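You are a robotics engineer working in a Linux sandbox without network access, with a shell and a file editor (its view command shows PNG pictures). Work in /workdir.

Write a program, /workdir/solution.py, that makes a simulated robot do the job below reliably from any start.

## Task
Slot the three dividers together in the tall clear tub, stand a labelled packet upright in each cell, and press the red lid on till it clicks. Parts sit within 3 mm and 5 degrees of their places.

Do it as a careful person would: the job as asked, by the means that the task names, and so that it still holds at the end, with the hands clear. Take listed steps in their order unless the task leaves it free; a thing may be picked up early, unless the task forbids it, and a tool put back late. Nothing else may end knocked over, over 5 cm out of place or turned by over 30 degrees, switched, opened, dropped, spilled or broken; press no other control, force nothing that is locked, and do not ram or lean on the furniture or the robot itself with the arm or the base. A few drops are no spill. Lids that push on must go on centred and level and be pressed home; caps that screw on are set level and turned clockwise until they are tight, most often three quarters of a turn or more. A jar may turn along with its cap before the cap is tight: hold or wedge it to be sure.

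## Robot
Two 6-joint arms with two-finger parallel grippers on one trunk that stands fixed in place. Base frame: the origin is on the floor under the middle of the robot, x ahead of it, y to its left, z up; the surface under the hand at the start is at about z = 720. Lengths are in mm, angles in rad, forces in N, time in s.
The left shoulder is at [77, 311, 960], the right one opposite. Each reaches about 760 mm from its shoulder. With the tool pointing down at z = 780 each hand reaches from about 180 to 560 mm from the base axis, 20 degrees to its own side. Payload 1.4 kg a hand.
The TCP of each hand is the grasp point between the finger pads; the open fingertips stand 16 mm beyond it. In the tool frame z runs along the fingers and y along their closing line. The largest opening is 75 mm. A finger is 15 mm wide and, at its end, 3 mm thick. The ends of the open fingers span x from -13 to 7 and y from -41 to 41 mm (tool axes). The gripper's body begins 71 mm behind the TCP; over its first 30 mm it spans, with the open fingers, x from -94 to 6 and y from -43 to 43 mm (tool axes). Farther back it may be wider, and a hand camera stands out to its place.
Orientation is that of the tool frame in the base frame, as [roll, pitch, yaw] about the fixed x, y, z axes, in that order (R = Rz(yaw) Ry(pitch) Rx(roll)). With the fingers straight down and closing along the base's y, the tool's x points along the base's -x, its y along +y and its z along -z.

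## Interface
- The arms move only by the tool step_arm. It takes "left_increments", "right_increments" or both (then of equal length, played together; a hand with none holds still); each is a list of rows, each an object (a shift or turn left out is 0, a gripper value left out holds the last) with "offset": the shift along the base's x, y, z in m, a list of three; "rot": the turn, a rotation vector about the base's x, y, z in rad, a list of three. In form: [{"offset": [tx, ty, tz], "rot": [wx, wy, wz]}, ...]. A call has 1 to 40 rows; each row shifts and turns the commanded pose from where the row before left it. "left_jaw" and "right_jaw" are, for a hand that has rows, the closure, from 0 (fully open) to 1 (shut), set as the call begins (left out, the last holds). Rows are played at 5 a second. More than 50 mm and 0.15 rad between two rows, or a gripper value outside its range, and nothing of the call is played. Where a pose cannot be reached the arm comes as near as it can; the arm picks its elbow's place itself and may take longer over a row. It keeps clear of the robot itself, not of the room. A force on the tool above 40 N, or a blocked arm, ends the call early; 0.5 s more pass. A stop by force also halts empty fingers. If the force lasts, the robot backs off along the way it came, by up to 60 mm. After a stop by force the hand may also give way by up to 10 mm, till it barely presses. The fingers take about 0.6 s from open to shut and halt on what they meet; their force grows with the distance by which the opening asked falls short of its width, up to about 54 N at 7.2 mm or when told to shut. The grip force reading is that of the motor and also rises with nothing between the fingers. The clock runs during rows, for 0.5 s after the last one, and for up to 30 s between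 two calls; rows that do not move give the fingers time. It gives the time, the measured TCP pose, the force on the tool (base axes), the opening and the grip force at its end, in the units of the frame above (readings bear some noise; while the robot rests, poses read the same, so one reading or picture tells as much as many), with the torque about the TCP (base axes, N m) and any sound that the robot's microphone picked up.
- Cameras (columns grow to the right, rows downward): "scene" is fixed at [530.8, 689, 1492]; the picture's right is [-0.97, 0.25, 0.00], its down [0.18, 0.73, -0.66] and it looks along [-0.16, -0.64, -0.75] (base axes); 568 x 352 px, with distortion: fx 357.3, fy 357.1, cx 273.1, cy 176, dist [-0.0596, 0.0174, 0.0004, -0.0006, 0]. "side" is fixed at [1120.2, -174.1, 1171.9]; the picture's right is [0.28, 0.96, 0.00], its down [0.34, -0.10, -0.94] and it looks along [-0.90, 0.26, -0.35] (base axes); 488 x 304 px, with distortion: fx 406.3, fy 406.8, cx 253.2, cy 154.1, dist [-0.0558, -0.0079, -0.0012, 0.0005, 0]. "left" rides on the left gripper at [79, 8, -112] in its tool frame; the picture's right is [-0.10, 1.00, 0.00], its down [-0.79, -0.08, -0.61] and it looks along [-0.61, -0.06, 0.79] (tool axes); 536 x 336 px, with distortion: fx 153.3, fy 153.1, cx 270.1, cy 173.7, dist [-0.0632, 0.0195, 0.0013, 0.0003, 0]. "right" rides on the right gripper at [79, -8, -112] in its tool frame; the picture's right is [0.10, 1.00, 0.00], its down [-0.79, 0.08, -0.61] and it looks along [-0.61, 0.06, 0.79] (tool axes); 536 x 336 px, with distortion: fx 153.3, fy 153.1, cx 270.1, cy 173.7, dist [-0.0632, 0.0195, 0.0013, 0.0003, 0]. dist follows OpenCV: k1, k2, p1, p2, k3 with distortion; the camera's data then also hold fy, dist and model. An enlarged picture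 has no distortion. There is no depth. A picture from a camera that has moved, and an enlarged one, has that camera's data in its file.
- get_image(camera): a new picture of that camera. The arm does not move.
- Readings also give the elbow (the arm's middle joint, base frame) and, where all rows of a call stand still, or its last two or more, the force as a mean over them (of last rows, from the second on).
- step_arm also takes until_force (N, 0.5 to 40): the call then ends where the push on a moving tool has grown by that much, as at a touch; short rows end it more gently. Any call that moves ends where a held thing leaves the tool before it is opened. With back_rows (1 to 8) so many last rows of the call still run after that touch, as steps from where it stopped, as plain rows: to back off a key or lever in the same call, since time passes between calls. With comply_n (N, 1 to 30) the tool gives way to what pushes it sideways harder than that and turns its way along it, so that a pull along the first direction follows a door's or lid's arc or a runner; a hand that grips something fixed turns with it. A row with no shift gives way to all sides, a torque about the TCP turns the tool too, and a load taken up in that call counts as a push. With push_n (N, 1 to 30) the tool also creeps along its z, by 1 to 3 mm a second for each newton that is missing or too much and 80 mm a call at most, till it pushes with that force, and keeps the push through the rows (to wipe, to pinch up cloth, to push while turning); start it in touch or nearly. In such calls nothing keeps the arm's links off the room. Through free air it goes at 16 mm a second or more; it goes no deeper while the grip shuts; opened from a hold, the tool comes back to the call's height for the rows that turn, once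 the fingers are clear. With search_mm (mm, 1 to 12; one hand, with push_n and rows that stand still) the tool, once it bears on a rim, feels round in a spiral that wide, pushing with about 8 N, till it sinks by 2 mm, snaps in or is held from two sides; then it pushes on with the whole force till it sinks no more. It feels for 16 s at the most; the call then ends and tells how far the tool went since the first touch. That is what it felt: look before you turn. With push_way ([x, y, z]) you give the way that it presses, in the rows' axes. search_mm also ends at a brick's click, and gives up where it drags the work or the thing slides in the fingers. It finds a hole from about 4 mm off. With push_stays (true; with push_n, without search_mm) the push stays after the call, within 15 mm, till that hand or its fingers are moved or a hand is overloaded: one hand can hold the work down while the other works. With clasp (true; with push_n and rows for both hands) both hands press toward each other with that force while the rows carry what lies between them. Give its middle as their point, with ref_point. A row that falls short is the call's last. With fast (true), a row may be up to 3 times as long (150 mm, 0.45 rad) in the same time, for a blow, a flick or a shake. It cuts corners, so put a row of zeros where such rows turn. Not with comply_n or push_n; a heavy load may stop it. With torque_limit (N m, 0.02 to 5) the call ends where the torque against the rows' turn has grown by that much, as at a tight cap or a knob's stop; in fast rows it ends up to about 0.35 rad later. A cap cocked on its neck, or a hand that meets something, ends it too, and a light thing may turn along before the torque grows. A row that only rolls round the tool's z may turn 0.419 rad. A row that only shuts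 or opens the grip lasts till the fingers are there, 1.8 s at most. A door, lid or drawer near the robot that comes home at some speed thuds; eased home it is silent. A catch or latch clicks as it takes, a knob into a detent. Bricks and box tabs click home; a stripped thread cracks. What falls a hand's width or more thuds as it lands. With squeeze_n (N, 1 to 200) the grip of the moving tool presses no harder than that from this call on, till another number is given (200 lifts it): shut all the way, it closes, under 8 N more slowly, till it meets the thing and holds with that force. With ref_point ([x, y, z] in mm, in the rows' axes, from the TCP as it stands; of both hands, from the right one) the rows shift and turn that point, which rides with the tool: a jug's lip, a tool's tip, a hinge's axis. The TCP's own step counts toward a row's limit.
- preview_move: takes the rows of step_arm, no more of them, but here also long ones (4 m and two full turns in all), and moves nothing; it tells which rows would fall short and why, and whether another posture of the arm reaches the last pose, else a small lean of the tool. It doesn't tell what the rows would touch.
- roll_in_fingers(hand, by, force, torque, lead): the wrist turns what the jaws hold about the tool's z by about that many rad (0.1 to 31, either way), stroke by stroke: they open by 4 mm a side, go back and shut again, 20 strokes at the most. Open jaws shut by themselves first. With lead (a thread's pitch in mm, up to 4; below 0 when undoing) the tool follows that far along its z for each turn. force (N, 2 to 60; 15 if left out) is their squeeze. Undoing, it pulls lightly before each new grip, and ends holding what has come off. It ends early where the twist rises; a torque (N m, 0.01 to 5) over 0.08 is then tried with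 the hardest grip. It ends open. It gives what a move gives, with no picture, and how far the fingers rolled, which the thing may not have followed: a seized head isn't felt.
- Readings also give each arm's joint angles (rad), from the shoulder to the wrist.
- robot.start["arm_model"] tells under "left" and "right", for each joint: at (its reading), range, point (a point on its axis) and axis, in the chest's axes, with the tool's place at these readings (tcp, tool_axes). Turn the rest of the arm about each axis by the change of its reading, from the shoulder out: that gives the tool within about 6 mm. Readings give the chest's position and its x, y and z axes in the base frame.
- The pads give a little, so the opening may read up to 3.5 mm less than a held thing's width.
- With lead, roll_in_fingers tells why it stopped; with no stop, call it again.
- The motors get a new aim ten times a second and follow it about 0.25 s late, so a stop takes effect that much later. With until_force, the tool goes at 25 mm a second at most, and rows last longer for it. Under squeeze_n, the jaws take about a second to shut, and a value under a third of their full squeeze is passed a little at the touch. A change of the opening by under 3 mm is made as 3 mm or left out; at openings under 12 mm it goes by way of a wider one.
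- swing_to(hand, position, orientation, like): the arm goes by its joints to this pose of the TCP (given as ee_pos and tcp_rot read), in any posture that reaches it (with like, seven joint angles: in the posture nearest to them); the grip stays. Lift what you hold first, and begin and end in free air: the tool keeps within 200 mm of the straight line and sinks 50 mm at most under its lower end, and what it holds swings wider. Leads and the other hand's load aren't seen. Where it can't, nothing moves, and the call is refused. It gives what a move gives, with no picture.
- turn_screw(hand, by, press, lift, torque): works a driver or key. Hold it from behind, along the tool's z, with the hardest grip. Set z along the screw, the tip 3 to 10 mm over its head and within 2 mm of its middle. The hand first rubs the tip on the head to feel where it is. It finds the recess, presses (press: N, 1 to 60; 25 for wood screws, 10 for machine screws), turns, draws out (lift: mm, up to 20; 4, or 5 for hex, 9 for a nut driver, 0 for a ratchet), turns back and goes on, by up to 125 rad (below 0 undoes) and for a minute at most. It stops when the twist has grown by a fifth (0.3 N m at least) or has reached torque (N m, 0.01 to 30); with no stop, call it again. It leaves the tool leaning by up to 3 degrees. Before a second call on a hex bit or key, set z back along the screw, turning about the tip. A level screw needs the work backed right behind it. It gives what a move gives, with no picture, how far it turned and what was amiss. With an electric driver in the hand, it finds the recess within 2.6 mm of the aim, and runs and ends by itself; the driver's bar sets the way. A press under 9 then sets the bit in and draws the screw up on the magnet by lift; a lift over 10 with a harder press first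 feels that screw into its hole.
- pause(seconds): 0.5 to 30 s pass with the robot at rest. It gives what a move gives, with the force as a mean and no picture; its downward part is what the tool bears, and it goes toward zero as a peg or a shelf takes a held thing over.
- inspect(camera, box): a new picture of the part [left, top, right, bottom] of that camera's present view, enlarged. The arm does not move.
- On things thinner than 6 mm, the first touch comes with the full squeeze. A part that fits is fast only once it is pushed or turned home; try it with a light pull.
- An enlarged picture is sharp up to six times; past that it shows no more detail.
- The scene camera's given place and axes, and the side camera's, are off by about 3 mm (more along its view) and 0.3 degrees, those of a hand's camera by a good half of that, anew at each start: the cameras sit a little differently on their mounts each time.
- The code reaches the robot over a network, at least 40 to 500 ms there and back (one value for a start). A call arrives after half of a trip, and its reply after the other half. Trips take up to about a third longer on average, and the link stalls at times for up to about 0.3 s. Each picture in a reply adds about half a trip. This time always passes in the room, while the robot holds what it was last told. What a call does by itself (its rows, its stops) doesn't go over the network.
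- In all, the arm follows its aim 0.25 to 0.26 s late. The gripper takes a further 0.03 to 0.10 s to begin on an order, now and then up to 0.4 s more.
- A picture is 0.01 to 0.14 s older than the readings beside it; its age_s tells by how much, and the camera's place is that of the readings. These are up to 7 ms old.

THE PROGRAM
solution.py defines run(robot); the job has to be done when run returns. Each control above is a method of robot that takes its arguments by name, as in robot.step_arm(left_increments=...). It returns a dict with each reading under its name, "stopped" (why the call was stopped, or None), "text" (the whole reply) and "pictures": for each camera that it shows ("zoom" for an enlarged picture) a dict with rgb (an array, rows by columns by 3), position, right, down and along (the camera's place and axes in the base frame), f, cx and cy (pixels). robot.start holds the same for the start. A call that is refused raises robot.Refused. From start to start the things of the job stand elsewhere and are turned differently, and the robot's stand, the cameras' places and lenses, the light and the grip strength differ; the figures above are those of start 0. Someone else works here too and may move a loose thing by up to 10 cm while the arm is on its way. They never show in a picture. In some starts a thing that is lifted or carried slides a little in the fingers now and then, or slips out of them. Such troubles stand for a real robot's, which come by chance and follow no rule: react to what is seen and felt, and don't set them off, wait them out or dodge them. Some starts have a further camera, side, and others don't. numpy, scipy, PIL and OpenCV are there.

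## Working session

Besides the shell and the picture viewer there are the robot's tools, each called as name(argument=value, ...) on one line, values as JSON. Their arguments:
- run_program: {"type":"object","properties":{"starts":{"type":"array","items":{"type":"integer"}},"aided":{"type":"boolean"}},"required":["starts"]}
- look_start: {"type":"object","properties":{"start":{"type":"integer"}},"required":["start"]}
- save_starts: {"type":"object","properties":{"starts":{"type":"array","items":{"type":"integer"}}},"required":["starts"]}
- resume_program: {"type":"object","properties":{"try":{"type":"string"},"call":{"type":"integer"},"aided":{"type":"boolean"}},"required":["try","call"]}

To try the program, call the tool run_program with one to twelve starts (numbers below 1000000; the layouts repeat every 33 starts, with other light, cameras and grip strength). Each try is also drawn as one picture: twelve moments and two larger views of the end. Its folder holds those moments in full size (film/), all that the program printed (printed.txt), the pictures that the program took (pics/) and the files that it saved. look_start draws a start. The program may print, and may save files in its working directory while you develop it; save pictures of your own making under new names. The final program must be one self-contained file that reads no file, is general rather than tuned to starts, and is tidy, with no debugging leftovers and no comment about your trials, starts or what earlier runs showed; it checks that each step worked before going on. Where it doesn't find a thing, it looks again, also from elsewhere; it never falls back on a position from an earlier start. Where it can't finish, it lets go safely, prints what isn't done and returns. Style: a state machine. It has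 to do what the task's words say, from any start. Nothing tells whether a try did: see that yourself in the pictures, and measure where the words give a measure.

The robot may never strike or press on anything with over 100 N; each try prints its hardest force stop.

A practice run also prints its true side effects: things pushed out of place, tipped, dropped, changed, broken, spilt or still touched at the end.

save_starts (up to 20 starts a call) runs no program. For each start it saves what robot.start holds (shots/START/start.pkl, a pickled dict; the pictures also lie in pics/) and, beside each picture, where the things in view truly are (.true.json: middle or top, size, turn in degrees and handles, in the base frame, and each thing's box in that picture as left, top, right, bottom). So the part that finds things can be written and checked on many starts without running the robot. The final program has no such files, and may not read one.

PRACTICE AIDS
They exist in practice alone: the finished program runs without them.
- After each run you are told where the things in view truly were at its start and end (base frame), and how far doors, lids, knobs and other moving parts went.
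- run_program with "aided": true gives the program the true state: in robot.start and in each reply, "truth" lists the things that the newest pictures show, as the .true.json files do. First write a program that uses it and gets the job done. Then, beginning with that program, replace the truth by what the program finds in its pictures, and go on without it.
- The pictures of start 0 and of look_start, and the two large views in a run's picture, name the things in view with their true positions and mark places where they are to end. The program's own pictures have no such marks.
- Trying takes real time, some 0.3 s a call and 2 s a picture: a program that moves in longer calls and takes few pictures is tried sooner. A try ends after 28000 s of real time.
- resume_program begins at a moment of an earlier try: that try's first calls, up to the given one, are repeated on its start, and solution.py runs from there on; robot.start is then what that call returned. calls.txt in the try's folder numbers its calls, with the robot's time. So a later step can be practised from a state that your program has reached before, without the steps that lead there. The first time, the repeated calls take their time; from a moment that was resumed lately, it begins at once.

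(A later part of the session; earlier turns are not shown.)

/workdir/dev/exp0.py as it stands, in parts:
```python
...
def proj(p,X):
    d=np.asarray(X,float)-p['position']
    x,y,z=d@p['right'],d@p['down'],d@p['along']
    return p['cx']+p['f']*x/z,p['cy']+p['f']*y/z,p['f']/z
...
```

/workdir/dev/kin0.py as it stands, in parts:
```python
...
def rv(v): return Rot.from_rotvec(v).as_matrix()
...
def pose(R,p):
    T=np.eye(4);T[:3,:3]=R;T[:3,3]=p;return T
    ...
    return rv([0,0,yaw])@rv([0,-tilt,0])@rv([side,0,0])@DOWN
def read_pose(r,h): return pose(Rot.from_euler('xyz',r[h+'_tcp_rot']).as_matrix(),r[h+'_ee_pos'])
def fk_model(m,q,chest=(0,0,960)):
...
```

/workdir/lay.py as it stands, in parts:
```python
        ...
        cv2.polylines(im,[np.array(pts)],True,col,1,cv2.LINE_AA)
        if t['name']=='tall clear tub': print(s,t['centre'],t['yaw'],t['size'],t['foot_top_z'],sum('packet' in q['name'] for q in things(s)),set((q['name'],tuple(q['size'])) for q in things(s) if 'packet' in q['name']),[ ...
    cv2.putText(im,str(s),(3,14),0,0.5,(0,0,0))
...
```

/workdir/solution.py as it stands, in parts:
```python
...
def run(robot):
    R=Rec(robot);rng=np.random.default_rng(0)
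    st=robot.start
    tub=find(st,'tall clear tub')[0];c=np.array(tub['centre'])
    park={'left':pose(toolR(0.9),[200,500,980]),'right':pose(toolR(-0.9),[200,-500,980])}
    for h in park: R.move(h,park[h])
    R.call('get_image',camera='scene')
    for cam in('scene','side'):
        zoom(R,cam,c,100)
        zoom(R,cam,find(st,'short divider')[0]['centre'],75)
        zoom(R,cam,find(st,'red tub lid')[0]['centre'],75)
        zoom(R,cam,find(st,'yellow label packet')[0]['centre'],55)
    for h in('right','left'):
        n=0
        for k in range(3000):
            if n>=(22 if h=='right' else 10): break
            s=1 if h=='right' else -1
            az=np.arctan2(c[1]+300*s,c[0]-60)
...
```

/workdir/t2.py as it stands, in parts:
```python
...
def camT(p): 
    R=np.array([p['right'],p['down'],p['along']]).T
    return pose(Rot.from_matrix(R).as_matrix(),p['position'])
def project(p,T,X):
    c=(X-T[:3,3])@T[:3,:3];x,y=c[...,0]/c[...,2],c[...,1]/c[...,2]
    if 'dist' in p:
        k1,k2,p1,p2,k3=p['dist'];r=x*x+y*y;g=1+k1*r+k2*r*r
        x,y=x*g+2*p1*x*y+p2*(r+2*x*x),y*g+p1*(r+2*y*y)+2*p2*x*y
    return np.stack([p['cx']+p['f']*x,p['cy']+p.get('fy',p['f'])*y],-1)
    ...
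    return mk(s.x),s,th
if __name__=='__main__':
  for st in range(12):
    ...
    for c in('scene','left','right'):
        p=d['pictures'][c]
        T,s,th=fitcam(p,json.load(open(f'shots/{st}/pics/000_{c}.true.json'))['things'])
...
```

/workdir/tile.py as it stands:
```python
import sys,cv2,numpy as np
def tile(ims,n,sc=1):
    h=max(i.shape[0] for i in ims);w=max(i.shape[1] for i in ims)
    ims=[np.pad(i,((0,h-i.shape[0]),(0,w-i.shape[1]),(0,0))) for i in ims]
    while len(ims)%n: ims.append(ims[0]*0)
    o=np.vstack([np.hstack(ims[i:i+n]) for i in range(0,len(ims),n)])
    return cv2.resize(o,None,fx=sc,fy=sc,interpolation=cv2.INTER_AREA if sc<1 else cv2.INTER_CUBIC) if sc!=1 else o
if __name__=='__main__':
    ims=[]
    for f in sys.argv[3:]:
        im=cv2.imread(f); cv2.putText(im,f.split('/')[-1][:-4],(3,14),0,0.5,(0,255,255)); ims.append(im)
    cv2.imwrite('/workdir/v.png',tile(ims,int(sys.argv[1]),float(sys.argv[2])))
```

```bash
cd /workdir; rm v.png; ls runs/005_start21/pics/*.png | head -16; python3 tile.py 3 1 $(ls runs/005_start21/pics/*zoom.png | head -9)
```

```text
runs/005_start21/pics/000_left.png
runs/005_start21/pics/000_right.png
runs/005_start21/pics/000_scene.png
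runs/005_start21/pics/000_side.png
runs/005_start21/pics/004_scene.png
runs/005_start21/pics/005_zoom.png
runs/005_start21/pics/006_zoom.png
runs/005_start21/pics/007_zoom.png
runs/005_start21/pics/008_zoom.png
runs/005_start21/pics/009_zoom.png
runs/005_start21/pics/010_zoom.png
runs/005_start21/pics/011_zoom.png
runs/005_start21/pics/012_zoom.png
runs/005_start21/pics/016_zoom.png
runs/005_start21/pics/017_right.png
runs/005_start21/pics/021_zoom.png
```

View /workdir/v.png

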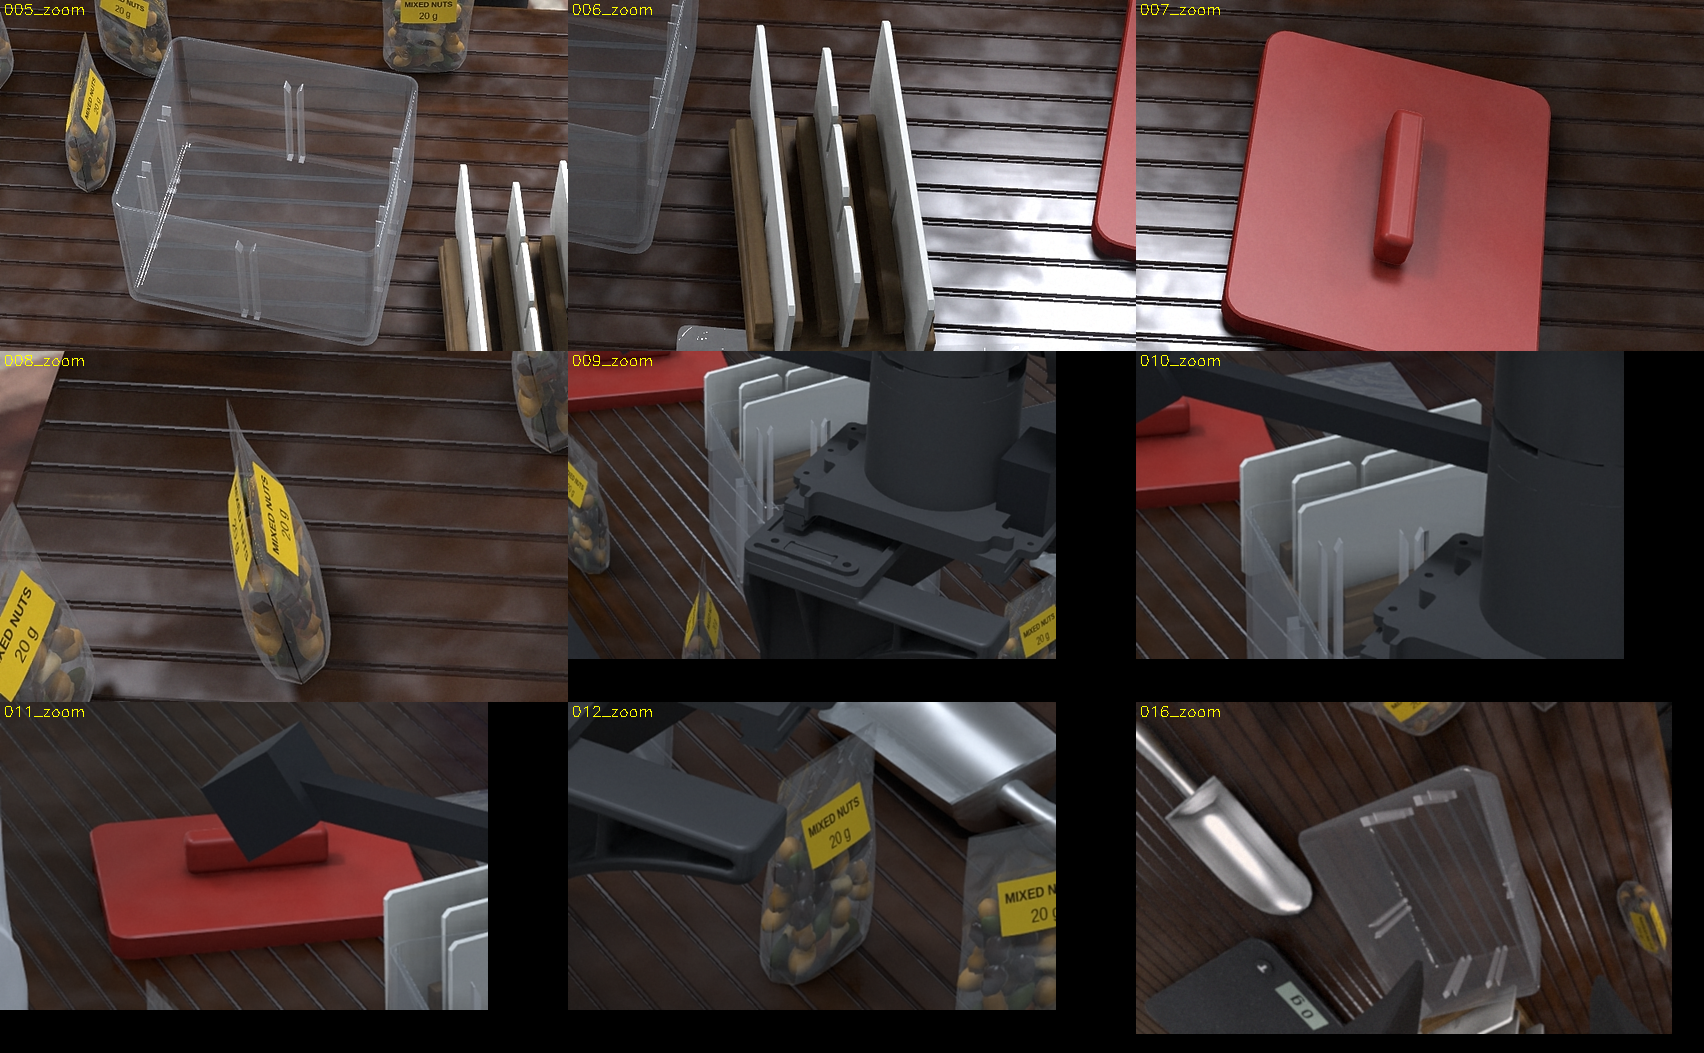

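```bash
cd /workdir; cat > t3.py <<'E'
exec(open('t2.py').read().split("if __name__")[0])
import cv2
from tile import tile
def rect(p,T,O,U,V,ur,vr,s=8,gain=1.8,grid=10):
    u=np.arange(ur[0],ur[1],1/s);v=np.arange(vr[1],vr[0],-1/s)
    X=O+u[None,:,None]*U+v[:,None,None]*V
    uv=project(p,T,X).astype(np.float32)
    im=cv2.remap(p['rgb'][...,::-1].copy(),uv[...,0],uv[...,1],cv2.INTER_CUBIC)
    im=np.clip(im*gain,0,255).astype(np.uint8)
    for a in range(int(np.ceil(ur[0]/grid))*grid,int(ur[1]),grid):
        x=int(round((a-ur[0])*s));im[::6,x]=(0,255,0);cv2.putText(im,str(a),(x+1,10),0,.35,(0,255,255))
    for a in range(int(np.ceil(vr[0]/grid))*grid+grid*(vr[0]%grid==0),int(vr[1]),grid):
        y=int(round((vr[1]-a)*s));im[y,::6]=(0,255,0);cv2.putText(im,str(a),(1,y-1),0,.35,(0,255,255))
    return im
if __name__=='__main__':
    log=pickle.load(open('runs/005_start4/log.pkl','rb'))
    Z=[(k,r) for n,k,r in log if n=='inspect']
    tr={t['name']:t for t in log[0][2]['truth']}
    def F(n): 
        t=tr[n];return pose(rv([0,0,np.radians(t['yaw'])]),[*t['centre'][:2],t['foot_top_z'][0]])
    B=F('tall clear tub');ims=[]
    p=Z[0][1]['pictures']['zoom']
    ims.append(rect(p,camT(p),B[:3,3]+B[:3,0]*68,B[:3,1],B[:3,2],(-65,65),(-10,110),5))
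    p=Z[4][1]['pictures']['zoom']
    ims.append(rect(p,camT(p),B[:3,3]+B[:3,1]*55,B[:3,0],B[:3,2],(-80,80),(-10,110),5))
    B=F('short divider')
    p=Z[5][1]['pictures']['zoom']
    ims.append(rect(p,camT(p),B[:3,3]+B[:3,1]*1.5,B[:3,0],B[:3,2],(-80,80),(30,80),5,1.2))
    ims.append(rect(p,camT(p),B[:3,3]+B[:3,1]*29.5,B[:3,0],B[:3,2],(-80,80),(-20,75),5,1.2))
    cv2.imwrite('v.png',tile(ims,2))
E
rm v.png; python3 t3.py
```

```text
(no output)
```

View /workdir/v.png

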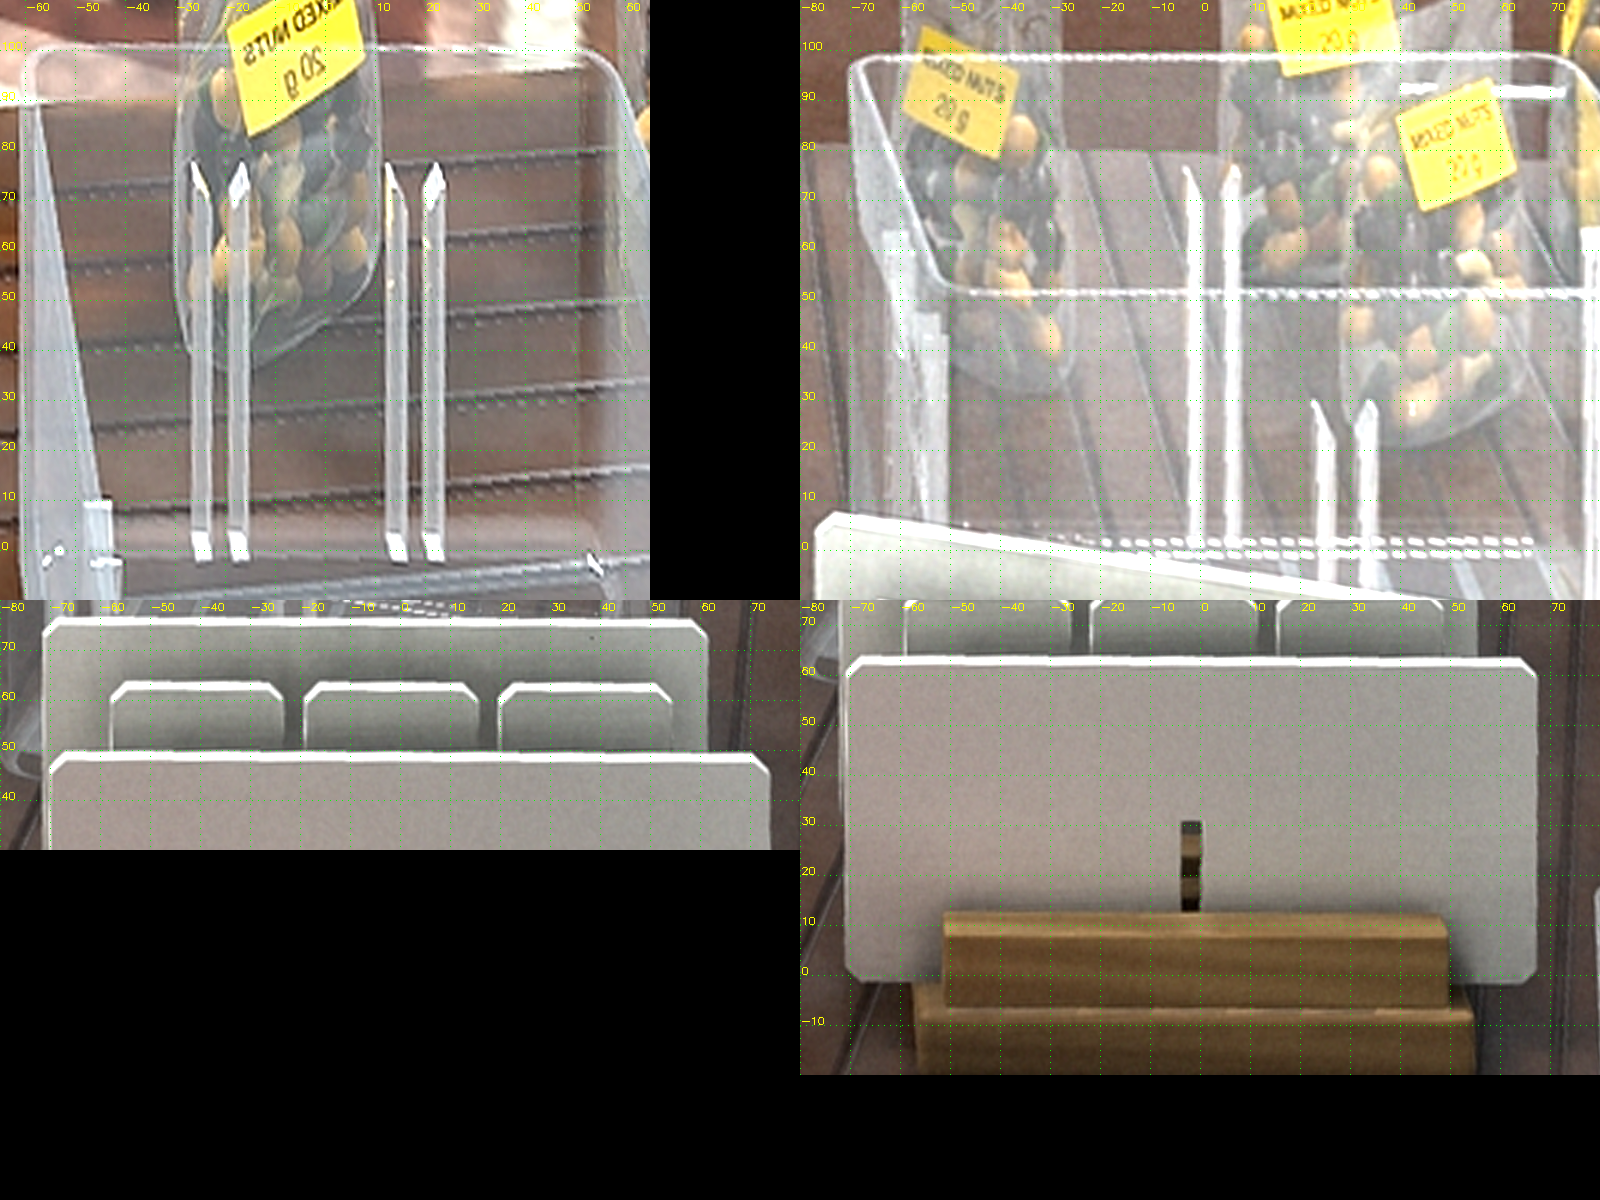

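```bash
mkdir -p /workdir/src; cd /workdir; cat > src/a_base.py <<'E'
import math
from itertools import product

import cv2
import numpy as np
from scipy.spatial import ConvexHull
from scipy.spatial.transform import Rotation

# ---------------------------------------------------------------- rigid motions (mm, rad)

DEG = math.pi / 180


def rot(vector):
    return cv2.Rodrigues(np.array(vector, float))[0]


def rotvec(R):
    return Rotation.from_matrix(R).as_rotvec()


def pose(R, p):
    T = np.eye(4)
    T[:3, :3], T[:3, 3] = R, p
    return T


def shift(x=0.0, y=0.0, z=0.0):
    return pose(np.eye(3), (x, y, z))


def turn(x=0.0, y=0.0, z=0.0):
    return pose(rot((x, y, z)), (0, 0, 0))


def inv(T):
    return pose(T[:3, :3].T, -T[:3, :3].T @ T[:3, 3])


def apply(T, points):
    return np.asarray(points, float) @ T[:3, :3].T + T[:3, 3]


def twist(T):
    return np.r_[rotvec(T[:3, :3]), T[:3, 3]]


def untwist(x):
    return pose(rot(x[:3]), x[3:])


def yaw_of(T):
    return math.atan2(T[1, 0], T[0, 0])


def tilt_of(T):
    return math.acos(np.clip(T[2, 2], -1, 1))


def upright(x, y, z, yaw):
    return shift(x, y, z) @ turn(z=yaw)


def norm(v):
    return np.linalg.norm(v, axis=-1)


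def wrap(angle, period=2 * math.pi):
    return (angle + period / 2) % period - period / 2

E
cat > src/b_vision.py <<'E'

# ---------------------------------------------------------------- outlines of known shapes in pictures

class Solid:
    """A convex body, for sight lines and clearances."""

    def __init__(self, points):
        hull = ConvexHull(np.array(points, float))
        self.points = hull.points[hull.vertices]
        self.planes = np.unique(np.round(hull.equations, 5), axis=0)

    def gap(self, points):
        return (points @ self.planes[:, :3].T + self.planes[:, 3]).max(-1)

    def hides(self, eye, points, margin):
        a = self.planes[:, :3] @ eye + self.planes[:, 3] - margin
        b = (points - eye) @ self.planes[:, :3].T + 1e-9
        t = -a / b
        return np.where(b < 0, t, 0).max(1).clip(0) < np.where(b > 0, t, 1).min(1).clip(None, 1)


def box(x, y, z):
    return Solid(list(product(x, y, z)))


def loft(rings, step):
    """Edges of the body through rings of corners, each counter-clockwise as seen from the next.

    Each row is a short piece of edge: middle, half its run, and the normals of its two faces.
    """
    rings = np.array(rings, float)
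    along = np.roll(rings, -1, 1) - rings
    sides = np.cross(along[:-1] + along[1:], np.diff(rings, axis=0))
    cap = np.cross(rings[0], np.roll(rings[0], -1, 0)).sum(0) * np.ones_like(rings[:1])
    faces = np.concatenate([-cap, sides, cap])
    faces /= norm(faces)[..., None]
    rows = []
    for k, i in product(range(len(rings)), range(rings.shape[1])):
        edges = [(along[k, i], faces[k, i], faces[k + 1, i])]
        if k + 1 < len(rings):
            run = rings[k + 1, i] - rings[k, i]
            if np.cross(faces[k + 1, i - 1], faces[k + 1, i]) @ run > 0:
                edges.append((run, faces[k + 1, i - 1], faces[k + 1, i]))
        for run, first, second in edges:
            n = max(1, round(norm(run) / step))
            rows += [[rings[k, i] + run * (j + 0.5) / n, run / (2 * n), first, second] for j in range(n)]
    return np.array(rows)


def rounded(length, width, radius, z):
    angles = np.arange(4)[:, None] * math.pi / 2 + np.linspace(0, math.pi / 2, 4)
    signs = np.array([[1, 1], [-1, 1], [-1, -1], [1, -1]])
    return [(sx * (length / 2 - radius) + radius * math.cos(a), sy * (width / 2 - radius) + radius * math.sin(a), z)
            for (sx, sy), arc in zip(signs, angles) for a in arc]


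def plate(outline, thickness, step):
    """Edges of an upright plate whose (x, z) outline runs counter-clockwise."""
    return loft([[(x, y, z) for x, z in outline] for y in (thickness / 2, -thickness / 2)], step)


def moved(T, edges):
    edges = edges @ T[:3, :3].T
    edges[:, 0] += T[:3, 3]
    return edges


class Shape:
    """A part: its edges, the colour channel in which it is brighter than its ground, and its bulk."""

    def __init__(self, edges, channel, contrast, solids, opaque=True):
        self.edges = np.concatenate(edges)
        self.channel, self.contrast = channel, contrast
        self.solids, self.opaque = solids, opaque
        self.corners = np.concatenate([s.points for s in solids])


class View:
    """One picture with its lens."""

    def __init__(self, picture):
        self.rgb = np.asarray(picture["rgb"])
        self.height, self.width = self.rgb.shape[:2]
        axes = np.array([picture["right"], picture["down"], picture["along"]]).T
        self.given = pose(Rotation.from_matrix(axes).as_matrix(), picture["position"])
        self.f = np.array([picture["f"], picture.get("fy", picture["f"])], float)
        self.centre = np.array([picture["cx"], picture["cy"]], float) - PIXEL_ORIGIN
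        self.dist = np.array(picture.get("dist", np.zeros(5)), float)
        self.cache = {}

    def pixels(self, points):
        """Pixels of points given in the camera's frame."""
        xy = points[..., :2] / np.maximum(points[..., 2:], 1.0)
        if self.dist.any():
            k1, k2, p1, p2, k3 = self.dist
            x, y = xy[..., 0], xy[..., 1]
            r = np.minimum(x * x + y * y, 2 * (self.width / self.f[0] / 2) ** 2)
            gain = 1 + r * (k1 + r * (k2 + r * k3))
            xy = np.stack([x * gain + 2 * p1 * x * y + p2 * (r + 2 * x * x),
                           y * gain + 2 * p2 * x * y + p1 * (r + 2 * y * y)], -1)
        return xy * self.f + self.centre

    def rays(self, pixels):
        lens = np.array([[self.f[0], 0, self.centre[0]], [0, self.f[1], self.centre[1]], [0, 0, 1]])
        xy = cv2.undistortPoints(np.array(pixels, float).reshape(-1, 1, 2), lens, self.dist)[:, 0]
        return np.c_[xy, np.ones(len(xy))]

    def inside(self, pixels, border=3):
        return ((pixels > border) & (pixels < [self.width - 1 - border, self.height - 1 - border])).all(-1)

    def channel(self, name):
        if name not in self.cache:
            r, g, b = cv2.split(cv2.GaussianBlur(self.rgb.astype(np.float32), (0, 0), 0.7))
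            self.cache[name] = {"pale": lambda: 0.45 * g + 0.55 * b,
                                "red": lambda: r - np.maximum(g, b),
                                "yellow": lambda: np.minimum(r, g) - b}[name]()
        return self.cache[name]

    def sample(self, name, pixels):
        flat = pixels.reshape(len(pixels), -1, 2).astype(np.float32)
        values = cv2.remap(self.channel(name), flat, None, cv2.INTER_LINEAR, borderMode=cv2.BORDER_REPLICATE)
        return values.reshape(pixels.shape[:-1])

    def responses(self, shape, reach):
        """For 24 directions, how clearly the channel falls that way within reach of each pixel."""
        key = (shape.channel, shape.contrast, reach)
        if key not in self.cache:
            y, x = np.mgrid[-8:9, -8:9]
            maps = []
            for a in np.arange(12) * math.pi / 12:
                across, along = x * math.cos(a) + y * math.sin(a), y * math.cos(a) - x * math.sin(a)
                kernel = -across * np.exp(-across ** 2 / 1.6 - along ** 2 / 24)
                maps.append(cv2.filter2D(self.channel(shape.channel), -1, kernel / kernel.clip(0).sum()))
            maps = np.array(maps + [-m for m in maps])
            maps = (maps / shape.contrast).clip(0, 1) * (maps > 0.8 * maps.max(0))
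            disc = cv2.getStructuringElement(cv2.MORPH_ELLIPSE, (2 * reach + 1,) * 2)
            self.cache[key] = np.array([cv2.blur(cv2.dilate(m, disc), (reach | 1,) * 2) for m in maps])
        return self.cache[key]


class Frame:
    """A pose that a fit may change; spread (deg, mm, own axes) tells how far, None not at all."""

    def __init__(self, T, spread=None):
        self.T, self.prior = T.copy(), T.copy()
        self.stiffness = self.covariance = None
        if spread is not None:
            sigma = np.repeat(spread, 6 // len(spread)) * np.repeat([DEG, 1], 3)
            self.stiffness = np.diag(1 / np.maximum(sigma, 1e-5) ** 2)


def chain(frames):
    T = np.eye(4)
    for frame in frames:
        T = T @ frame.T
    return T


class Sighting:
    """A shape in a view; camera, body and what may hide it are each placed by a chain of frames."""

    def __init__(self, view, camera, shape, body, screens=()):
        self.view, self.camera, self.shape, self.body = view, camera, shape, body
        self.screens = list(screens)
        self.count, self.support = 0, 0.0

    def outline(self):
        """The pieces of outline in sight: place, pixel, half run and outward normal in the picture."""
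        C, B = chain(self.camera), chain(self.body)
        middle, half, first, second = moved(inv(C) @ B, self.shape.edges).transpose(1, 0, 2)
        keep = ((first * middle).sum(1) * (second * middle).sum(1) < 0) & (middle[:, 2] > 15)
        middle, half, out = middle[keep], half[keep], (first + second)[keep]
        pixel = self.view.pixels(middle)
        run = (self.view.pixels(middle + half) - self.view.pixels(middle - half)) / 2
        normal = run[:, ::-1] * [1, -1] / (norm(run)[:, None] + 1e-9)
        normal *= np.sign(((self.view.pixels(middle + 0.1 * out) - pixel) * normal).sum(1))[:, None]
        keep = self.view.inside(pixel) & (norm(run) > 0.6)
        place = apply(C, middle)
        own = [(self.shape.solids, self.body, -0.7)] if self.shape.opaque else []
        for solids, frames, margin in own + self.screens:
            S = inv(chain(frames))
            for solid in solids:
                keep &= ~solid.hides(apply(S, C[:3, 3]), apply(S, place), margin)
        return place[keep], pixel[keep], run[keep], normal[keep]

    def measure(self, reach):
        """Looks across the outline for edges: place, pixel gradient, offset (px) and weight of each."""
        place, pixel, run, normal = self.outline()
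        self.count, self.support = len(place), 0.0
        if not self.count:
            return place, place, np.zeros(0), np.zeros(0)
        C = chain(self.camera)
        local = apply(inv(C), place)
        gradient = np.stack([((self.view.pixels(local + 0.1 * axis) - pixel) * normal).sum(1) / 0.1
                             for axis in C[:3, :3]], 1)
        steps = np.arange(-math.ceil(2 * reach) - 2, math.ceil(2 * reach) + 2.1, 0.5)
        grid = (pixel[:, None, None] + steps[:, None, None] * normal[:, None, None]
                + np.linspace(-0.85, 0.85, 7)[:, None] * run[:, None, None])
        profile = self.view.sample(self.shape.channel, grid)
        falls = profile[:, :-4] - profile[:, 4:]
        fall, steps = falls.mean(2) - 0.5 * falls.std(2), steps[3:-3]
        before, here, after = fall[:, :-2], fall[:, 1:-1], fall[:, 2:]
        clear = np.where((here >= before) & (here > after), here.clip(0) / self.shape.contrast, 0) ** 2
        clear = clear / (clear + 0.3)
        best = np.arange(len(place)), (clear * np.exp(-0.5 * (steps / reach) ** 2)).argmax(1)
        bend = np.minimum(before[best] - 2 * here[best] + after[best], -1e-6)
        offset = steps[best[1]] + (0.25 * (before[best] - after[best]) / bend).clip(-0.25, 0.25)
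        length = (norm(run) / 4).clip(0, 1)
        self.support = float((length * clear[best] * np.exp(-0.5 * (offset / 1.5) ** 2)).sum() / length.sum())
        return place, gradient, offset, length * clear[best] / (1 + (offset / reach) ** 2) ** 2


def fit(sightings, reaches=(6, 4, 3, 2, 1.5, 1.5, 1.2)):
    """Moves the free frames until the outlines lie on edges, searching reaches pixels wide in turn."""
    free = list(dict.fromkeys(f for s in sightings for f in s.camera + s.body if f.stiffness is not None))
    span = {frame: slice(6 * i, 6 * i + 6) for i, frame in enumerate(free)}
    for reach in reaches:
        A, b = np.zeros((6 * len(free),) * 2), np.zeros(6 * len(free))
        for frame, s in span.items():
            A[s, s], b[s] = frame.stiffness, frame.stiffness @ twist(inv(frame.T) @ frame.prior)
        rows, offsets, weights = [], [], []
        for sighting in sightings:
            place, gradient, offset, weight = sighting.measure(reach)
            J = np.zeros((len(place), len(b)))
            for sign, frames in ((-1, sighting.camera), (1, sighting.body)):
                for k, frame in enumerate(frames):
                    if frame in span:
                        F = chain(frames[:k + 1])
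                        g = gradient @ F[:3, :3]
                        J[:, span[frame]] += sign * np.c_[np.cross(apply(inv(F), place), g), g]
            rows.append(J)
            offsets.append(offset)
            weights.append(weight / max(1.0, reach / 2) ** 2)
        J, offset, weight = np.concatenate(rows), np.concatenate(offsets), np.concatenate(weights)
        w = weight
        for _ in range(4):
            covariance = np.linalg.inv(A + (J.T * w) @ J)
            step = covariance @ (b + (J.T * w) @ offset)
            w = weight / (1 + ((offset - J @ step) / (0.5 * reach)) ** 2)
        for frame, s in span.items():
            frame.T, frame.covariance = frame.T @ untwist(step[s]), covariance[s, s]
    for sighting in sightings:
        sighting.measure(reaches[-1])


def direction_bins(normal):
    return np.round(np.arctan2(normal[:, 1], normal[:, 0]) / (math.pi / 12)).astype(int) % 24


def scores(sighting, motions, reach):
    """How well the outline lies on edges after each of many small motions of the body in the world."""
    place, _, run, normal = sighting.outline()
    if not len(place):
        return np.zeros(len(motions))
    every = 1 + len(place) // 150
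    place, run, normal = place[::every], run[::every], normal[::every]
    view, M = sighting.view, (inv(chain(sighting.camera)) @ motions).astype(np.float32)
    pixel = view.pixels(place.astype(np.float32) @ M[:, :3, :3].transpose(0, 2, 1) + M[:, None, :3, 3])
    u, v = np.rint(pixel.clip(0, [view.width - 1, view.height - 1])).astype(int).transpose(2, 0, 1)
    value = np.where(view.inside(pixel), view.responses(sighting.shape, reach)[direction_bins(normal), v, u], 0.2)
    length = (norm(run) / 4).clip(0, 1)
    return value @ length / length.sum()

E
cat > dev/dbg.py <<'E'
import pickle,sys,time
from tile import tile
np.set_printoptions(precision=2,suppress=True,linewidth=200)
def draw(sightings,sc=1.0,gain=1.4,text=''):
    im=cv2.resize(np.clip(sightings[0].view.rgb[...,::-1]*gain,0,255).astype(np.uint8),None,fx=sc,fy=sc,interpolation=cv2.INTER_CUBIC)
    for s in sightings:
        _,px,run,n=s.outline();_,_,off,w=s.measure(1.2)
        for p,r,o,ww in zip(px,run,off,w):
            l=min(1,np.linalg.norm(r)/4)
            a,b=[tuple(np.rint(((p+k*r+.5)*sc-.5)*16).astype(int).tolist()) for k in(-.3,.3)]
            cv2.line(im,a,b,(0,255,0) if ww/l>.3 else (255,0,255),1,cv2.LINE_AA,4)
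    cv2.putText(im,text+' '+' '.join('%.2f'%s.support for s in sightings),(3,14),0,.45,(0,255,255))
    return im
E
cat > t4.py <<'E'
for f in('src/a_base.py','src/b_vision.py','dev/dbg.py'): exec(open(f).read())
PIXEL_ORIGIN=0.5
D0=dict(L=146,W=120,r=8,H=100,Lb=146,Wb=120,fil=2,gap=4.4,rw=3,rd=5,rh=75,ch=4,cy=19.5,wall=3,top=.3)
def tub(L,W,r,H,Lb,Wb,fil,gap,rw,rd,rh,ch,cy,wall,top):
    E=[loft([rounded(Lb-2*fil,Wb-2*fil,r-fil,0),rounded(Lb,Wb,r,fil),rounded(L,W,r,H)],7)]
    a,b=gap/2,gap/2+rw
    rib=plate([(a,3),(b,3),(b,rh),(a,rh-ch)],rd,7)
    rib=rib[rib[:,0,2]>4]
    for T in [shift(0,s*(60-wall-rd/2)) for s in(1,-1)]+[shift(s*(73-wall-rd/2),t*cy)@turn(z=math.pi/2) for s in(1,-1) for t in(1,-1)]:
        E+=[moved(T,rib),moved(T@turn(z=math.pi),rib)]
    return Shape(E,'pale',8,[box((-73,73),(-60,60),(0,100))],False)
def read_pose(r,h): return pose(Rotation.from_euler('xyz',r[h+'_tcp_rot']).as_matrix(),r[h+'_ee_pos'])
def search(s,cam):
    C=cam.T.copy();c=apply(inv(C),apply(chain(s.body),[0,0,60]))
    st=5/s.view.f[0]
    g=np.arange(-.16,.16,st);rv=np.array([(a,b,0) for a in g for b in g])
    M=np.tile(np.eye(4),(len(rv),1,1));M[:,:3,:3]=Rotation.from_rotvec(rv).as_matrix()
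    cand=[]
    for roll in(-.09,-.06,-.03,0,.03,.06,.09):
        for d in(-.06,-.03,0,.03,.06):
            W=C@M@pose(rot(c/norm(c)*roll),c*d)@inv(C);sc=scores(s,W,4);k=sc.argmax();cand.append((sc[k],W[k]))
    cand.sort(key=lambda x:-x[0]);res=[]
    for sc,W in cand[:5]:
        cam.T=inv(W)@C;fit([s],(8,6,6,4,4,3,2,1.5,1.2));res.append((s.support,cam.T))
    cam.T=max(res,key=lambda x:x[0])[1];fit([s],(2,1.2))
if __name__=='__main__':
  T=tub(**D0);out=[];ims=[]
  for st in(2,4,21):
    log=pickle.load(open(f'runs/005_start{st}/log.pkl','rb'))
    t=[t for t in log[0][2]['truth'] if t['name']=='tall clear tub'][0];B=upright(*t['centre'][:2],720,t['yaw']*DEG)
    for n,k,r in log:
        if n=='inspect' and k['camera'] in('left','right'):
            h=k['camera'];v=View(r['pictures']['zoom']);cam=Frame(v.given,(6,20));s=Sighting(v,[cam],T,[Frame(B)])
            search(s,cam);M=read_pose(k['last'],h);Tt=cam.T@inv(v.given)@M
            print(st,h,'%.2f'%s.support,s.count,rotvec(Tt[:3,:3]@M[:3,:3].T)/DEG,Tt[:3,3]-M[:3,3],np.sqrt(np.diag(cam.covariance))/np.repeat([DEG,1],3)) if st==2 else 0
            out.append(dict(st=st,h=h,pic=r['pictures']['zoom'],C=cam.T,B=B,M=M,last=k['last'],cmd=k['cmd'][h],sup=s.support))
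            ims.append(draw([s]))
  pickle.dump(out,open('cal.pkl','wb'));print(np.array([o['sup'] for o in out]))
  cv2.imwrite('v.png',tile(ims[::16],3))
E
rm v.png; time python3 t4.py
```

```text
2 right 0.78 372 [-0.7  -1.52  2.77] [3.35 0.16 1.54] [0.18 0.21 0.17 1.24 0.82 0.38]
2 right 0.78 285 [-1.69 -2.27  2.23] [ 1.34 -2.59  1.18] [0.15 0.1  0.17 0.47 0.56 0.27]
2 right 0.90 315 [-0.13 -1.32  2.95] [5.78 2.99 2.42] [0.31 0.23 0.13 1.07 1.25 0.58]
2 right 0.71 371 [-0.81 -0.92  2.89] [-0.1   0.2   1.08] [0.23 0.11 0.12 0.63 1.18 0.37]
2 right 0.82 327 [-1.01 -1.72  2.62] [ 2.74 -0.84  2.01] [0.16 0.15 0.18 0.8  0.7  0.34]
2 right 0.74 368 [-2.16 -1.75  1.8 ] [ 0.68 -2.45  0.56] [0.24 0.12 0.14 0.64 1.02 0.48]
2 right 0.83 334 [-1.01 -1.64  3.06] [0.65 1.34 1.63] [0.21 0.15 0.17 0.85 0.98 0.41]
2 right 0.68 372 [-0.71 -0.34  2.63] [-1.03  2.87  1.46] [0.32 0.15 0.16 0.81 1.48 0.53]
2 right 0.79 331 [-0.97 -1.73  3.38] [-0.82  1.14  0.02] [0.12 0.15 0.13 0.69 0.45 0.2 ]
2 right 0.71 370 [-1.83 -0.63  2.48] [-2.43  2.5   1.39] [0.37 0.14 0.17 0.88 1.71 0.96]
2 right 0.72 362 [-2.06 -1.27  2.04] [-0.54 -1.32  0.74] [0.21 0.1  0.14 0.62 0.91 0.52]
2 right 0.78 313 [-0.25 -2.21  2.74] [4.81 1.77 1.59] [0.3  0.18 0.21 0.97 1.26 0.47]
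2 right 0.77 373 [-2.   -1.4   2.56] [-2.26  0.69  1.19] [0.16 0.1  0.12 0.53 0.7  0.47]
2 right 0.57 276 [-0.61 -3.04  2.58] [2.8  1.68 0.57] [0.18 0.18 0.18 0.91 0.74 0.45]
2 right 0.74 331 [-1.92 -0.45  2.21] [-2.66  2.22  1.27] [0.18 0.09 0.12 0.48 0.61 0.44]
2 right 0.71 340 [-1.41 -2.73  2.41] [2.86 1.06 0.7 ] [0.21 0.09 0.14 0.6  0.86 0.52]
2 right 0.67 372 [-0.51 -0.52  2.69] [-0.49  3.58  1.22] [0.29 0.17 0.18 0.94 1.41 0.42]
2 right 0.83 336 [-0.79 -2.26  2.63] [ 4.61 -0.89  1.15] [0.11 0.12 0.18 0.64 0.44 0.27]
2 right 0.72 372 [-1.59 -1.56  2.93] [-1.92  0.34  0.46] [0.15 0.1  0.12 0.52 0.68 0.28]
2 right 0.81 279 [-0.65 -1.63  2.73] [4.42 1.35 3.01] [0.28 0.25 0.23 1.3  1.14 0.44]
2 right 0.79 287 [-1.06 -2.21  2.47] [ 4.63 -0.41  2.16] [0.18 0.15 0.2  0.89 0.7  0.37]
2 right 0.72 310 [-0.15 -2.48  2.52] [4.27 1.37 2.85] [0.29 0.22 0.21 0.98 1.08 0.44]
2 left 0.77 278 [-3.38 -0.72  0.4 ] [-5.57 -7.8   2.  ] [0.2  0.11 0.15 0.73 0.78 0.5 ]
2 left 0.74 371 [-3.53 -1.32  1.28] [-4.83 -4.17 -2.73] [0.24 0.21 0.18 1.11 1.18 0.41]
2 left 0.71 326 [-2.44 -1.53  0.71] [-8.62 -8.95  1.67] [0.24 0.09 0.15 0.59 0.97 0.58]
2 left 0.75 255 [-3.59 -1.15  0.45] [-4.55 -4.93  2.49] [0.18 0.09 0.13 0.42 0.58 0.46]
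2 left 0.75 371 [-3.4  -0.48  1.07] [-2.81 -6.6  -1.05] [0.22 0.1  0.13 0.52 0.96 0.39]
2 left 0.75 353 [-3.65 -1.24  0.37] [-5.89 -7.97  1.39] [0.18 0.08 0.11 0.49 0.71 0.51]
2 left 0.68 365 [-2.26 -1.5   0.92] [-8.08 -9.33  0.49] [0.23 0.11 0.15 0.59 0.92 0.41]
2 left 0.69 359 [-3.27 -1.15  0.63] [-5.55 -6.69  0.59] [0.22 0.12 0.18 0.84 0.94 0.61]
2 left 0.32 361 [-6.56 -1.71  4.31] [ 15.89 -28.72   1.04] [0.37 0.26 0.21 1.25 1.53 0.63]
2 left 0.76 366 [-3.75 -0.96  1.19] [-3.85 -4.38 -1.61] [0.17 0.1  0.15 0.66 0.75 0.43]
[0.78 0.78 0.9  0.71 0.82 0.74 0.83 0.68 0.79 0.71 0.72 0.78 0.77 0.57 0.74 0.71 0.67 0.83 0.72 0.81 0.79 0.72 0.77 0.74 0.71 0.75 0.75 0.75 0.68 0.69 0.32 0.76 0.82 0.8  0.79 0.8  0.84 0.76 0.79
 0.85 0.78 0.81 0.81 0.8  0.76 0.75 0.85 0.79 0.8  0.76 0.8  0.8  0.82 0.79 0.73 0.74 0.71 0.74 0.79 0.76 0.77 0.7  0.72 0.74 0.78 0.76 0.85 0.7  0.76 0.75 0.71 0.78 0.67 0.83 0.77 0.72 0.73 0.7
 0.77 0.52 0.71 0.67 0.69 0.77 0.72 0.78 0.77 0.82 0.76 0.78 0.82 0.86 0.76 0.77 0.72 0.75]
real	0m39.279s
user	0m38.671s
sys	0m1.333s
```

View /workdir/v.png

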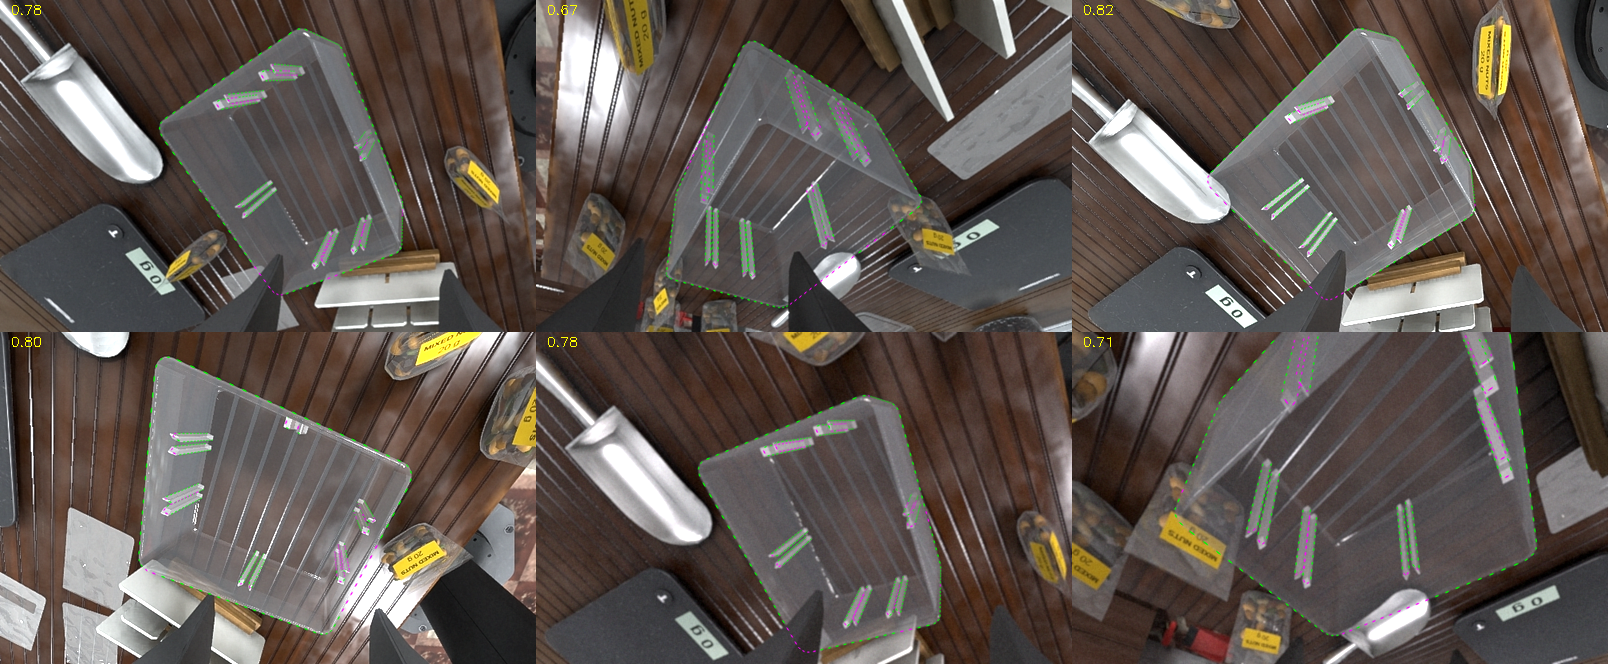

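```bash
cd /workdir; cat >> dev/dbg.py <<'E'
from scipy.spatial import cKDTree
def calib_dims(build,D,obs,keys,iters=5,reach=1.5,sig=1.0):
    """obs: list of sightings with a single free frame each"""
    D=dict(D);D0=dict(D)
    for it in range(iters):
        S=build(**D);dE=[]
        for k in keys:
            e=build(**dict(D,**{k:D[k]+1e-4})).edges
            dE.append((e[:,0]-S.edges[:,0])/1e-4 if len(e)==len(S.edges) else S.edges[:,0]*0)
        dE=np.array(dE);tree=cKDTree(S.edges[:,0]);A=np.eye(len(keys))/sig**2;b=np.array([D0[k]-D[k] for k in keys])/sig**2
        for s in obs:
            s.shape=S;fit([s],(2.5,reach,reach));pl,g,o,w=s.measure(reach);B=chain(s.body)
            if len(pl)<6: continue
            idx=tree.query(apply(inv(B),pl))[1];Jd=(dE[:,idx]*(g@B[:3,:3])).sum(-1).T
            f=[f for f in s.camera+s.body if f.stiffness is not None][0];gl=g@f.T[:3,:3]
            Jp=np.c_[np.cross(apply(inv(f.T),pl),gl),gl]*(-1 if f in s.camera else 1)
            Ci=np.linalg.inv((Jp.T*w)@Jp+f.stiffness);X=(Jd.T*w)@Jp
            A+=(Jd.T*w)@Jd-X@Ci@X.T;b+=(Jd.T*w)@o-X@Ci@((Jp.T*w)@o+f.stiffness@twist(inv(f.T)@f.prior))
        st=np.linalg.solve(A,b)
        for k,x in zip(keys,st): D[k]+=x
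        print('%.3f'%np.mean([s.support for s in obs]),end=' ')
    print({k:round(float(D[k]),2) for k in keys},np.sqrt(np.diag(np.linalg.inv(A))))
    return D
E
cat > t5.py <<'E'
exec(open('t4.py').read().split("if __name__")[0])
out=[o for o in pickle.load(open('cal.pkl','rb')) if o['sup']>.55]
obs=[Sighting(View(o['pic']),[Frame(o['C'],(10,30))],None,[Frame(o['B'])]) for o in out]
D=calib_dims(tub,D0,obs,'W r H Lb Wb fil gap rw rd rh ch cy wall'.split(),8)
for o,s in zip(out,obs): o['C']=s.camera[0].T;o['cov']=s.camera[0].covariance;o['sup']=s.support
pickle.dump(out,open('cal2.pkl','wb'))
cv2.imwrite('v.png',tile([draw([obs[i]],1.6,1.8) for i in(16,47,60,78)],2))
E
rm v.png; time python3 t5.py
```

```text
0.761 0.788 0.795 0.795 0.795 0.795 0.795 0.795 {'W': 120.02, 'r': 7.71, 'H': 97.96, 'Lb': 146.4, 'Wb': 120.32, 'fil': 1.92, 'gap': 4.68, 'rw': 2.86, 'rd': 5.06, 'rh': 77.33, 'ch': 5.0, 'cy': 19.5, 'wall': 2.95} [0.05 0.07 0.57 0.09 0.09 0.58 0.03 0.02 0.02 0.57 0.14 0.01 0.02]
real	0m10.056s
user	0m9.734s
sys	0m0.354s
```

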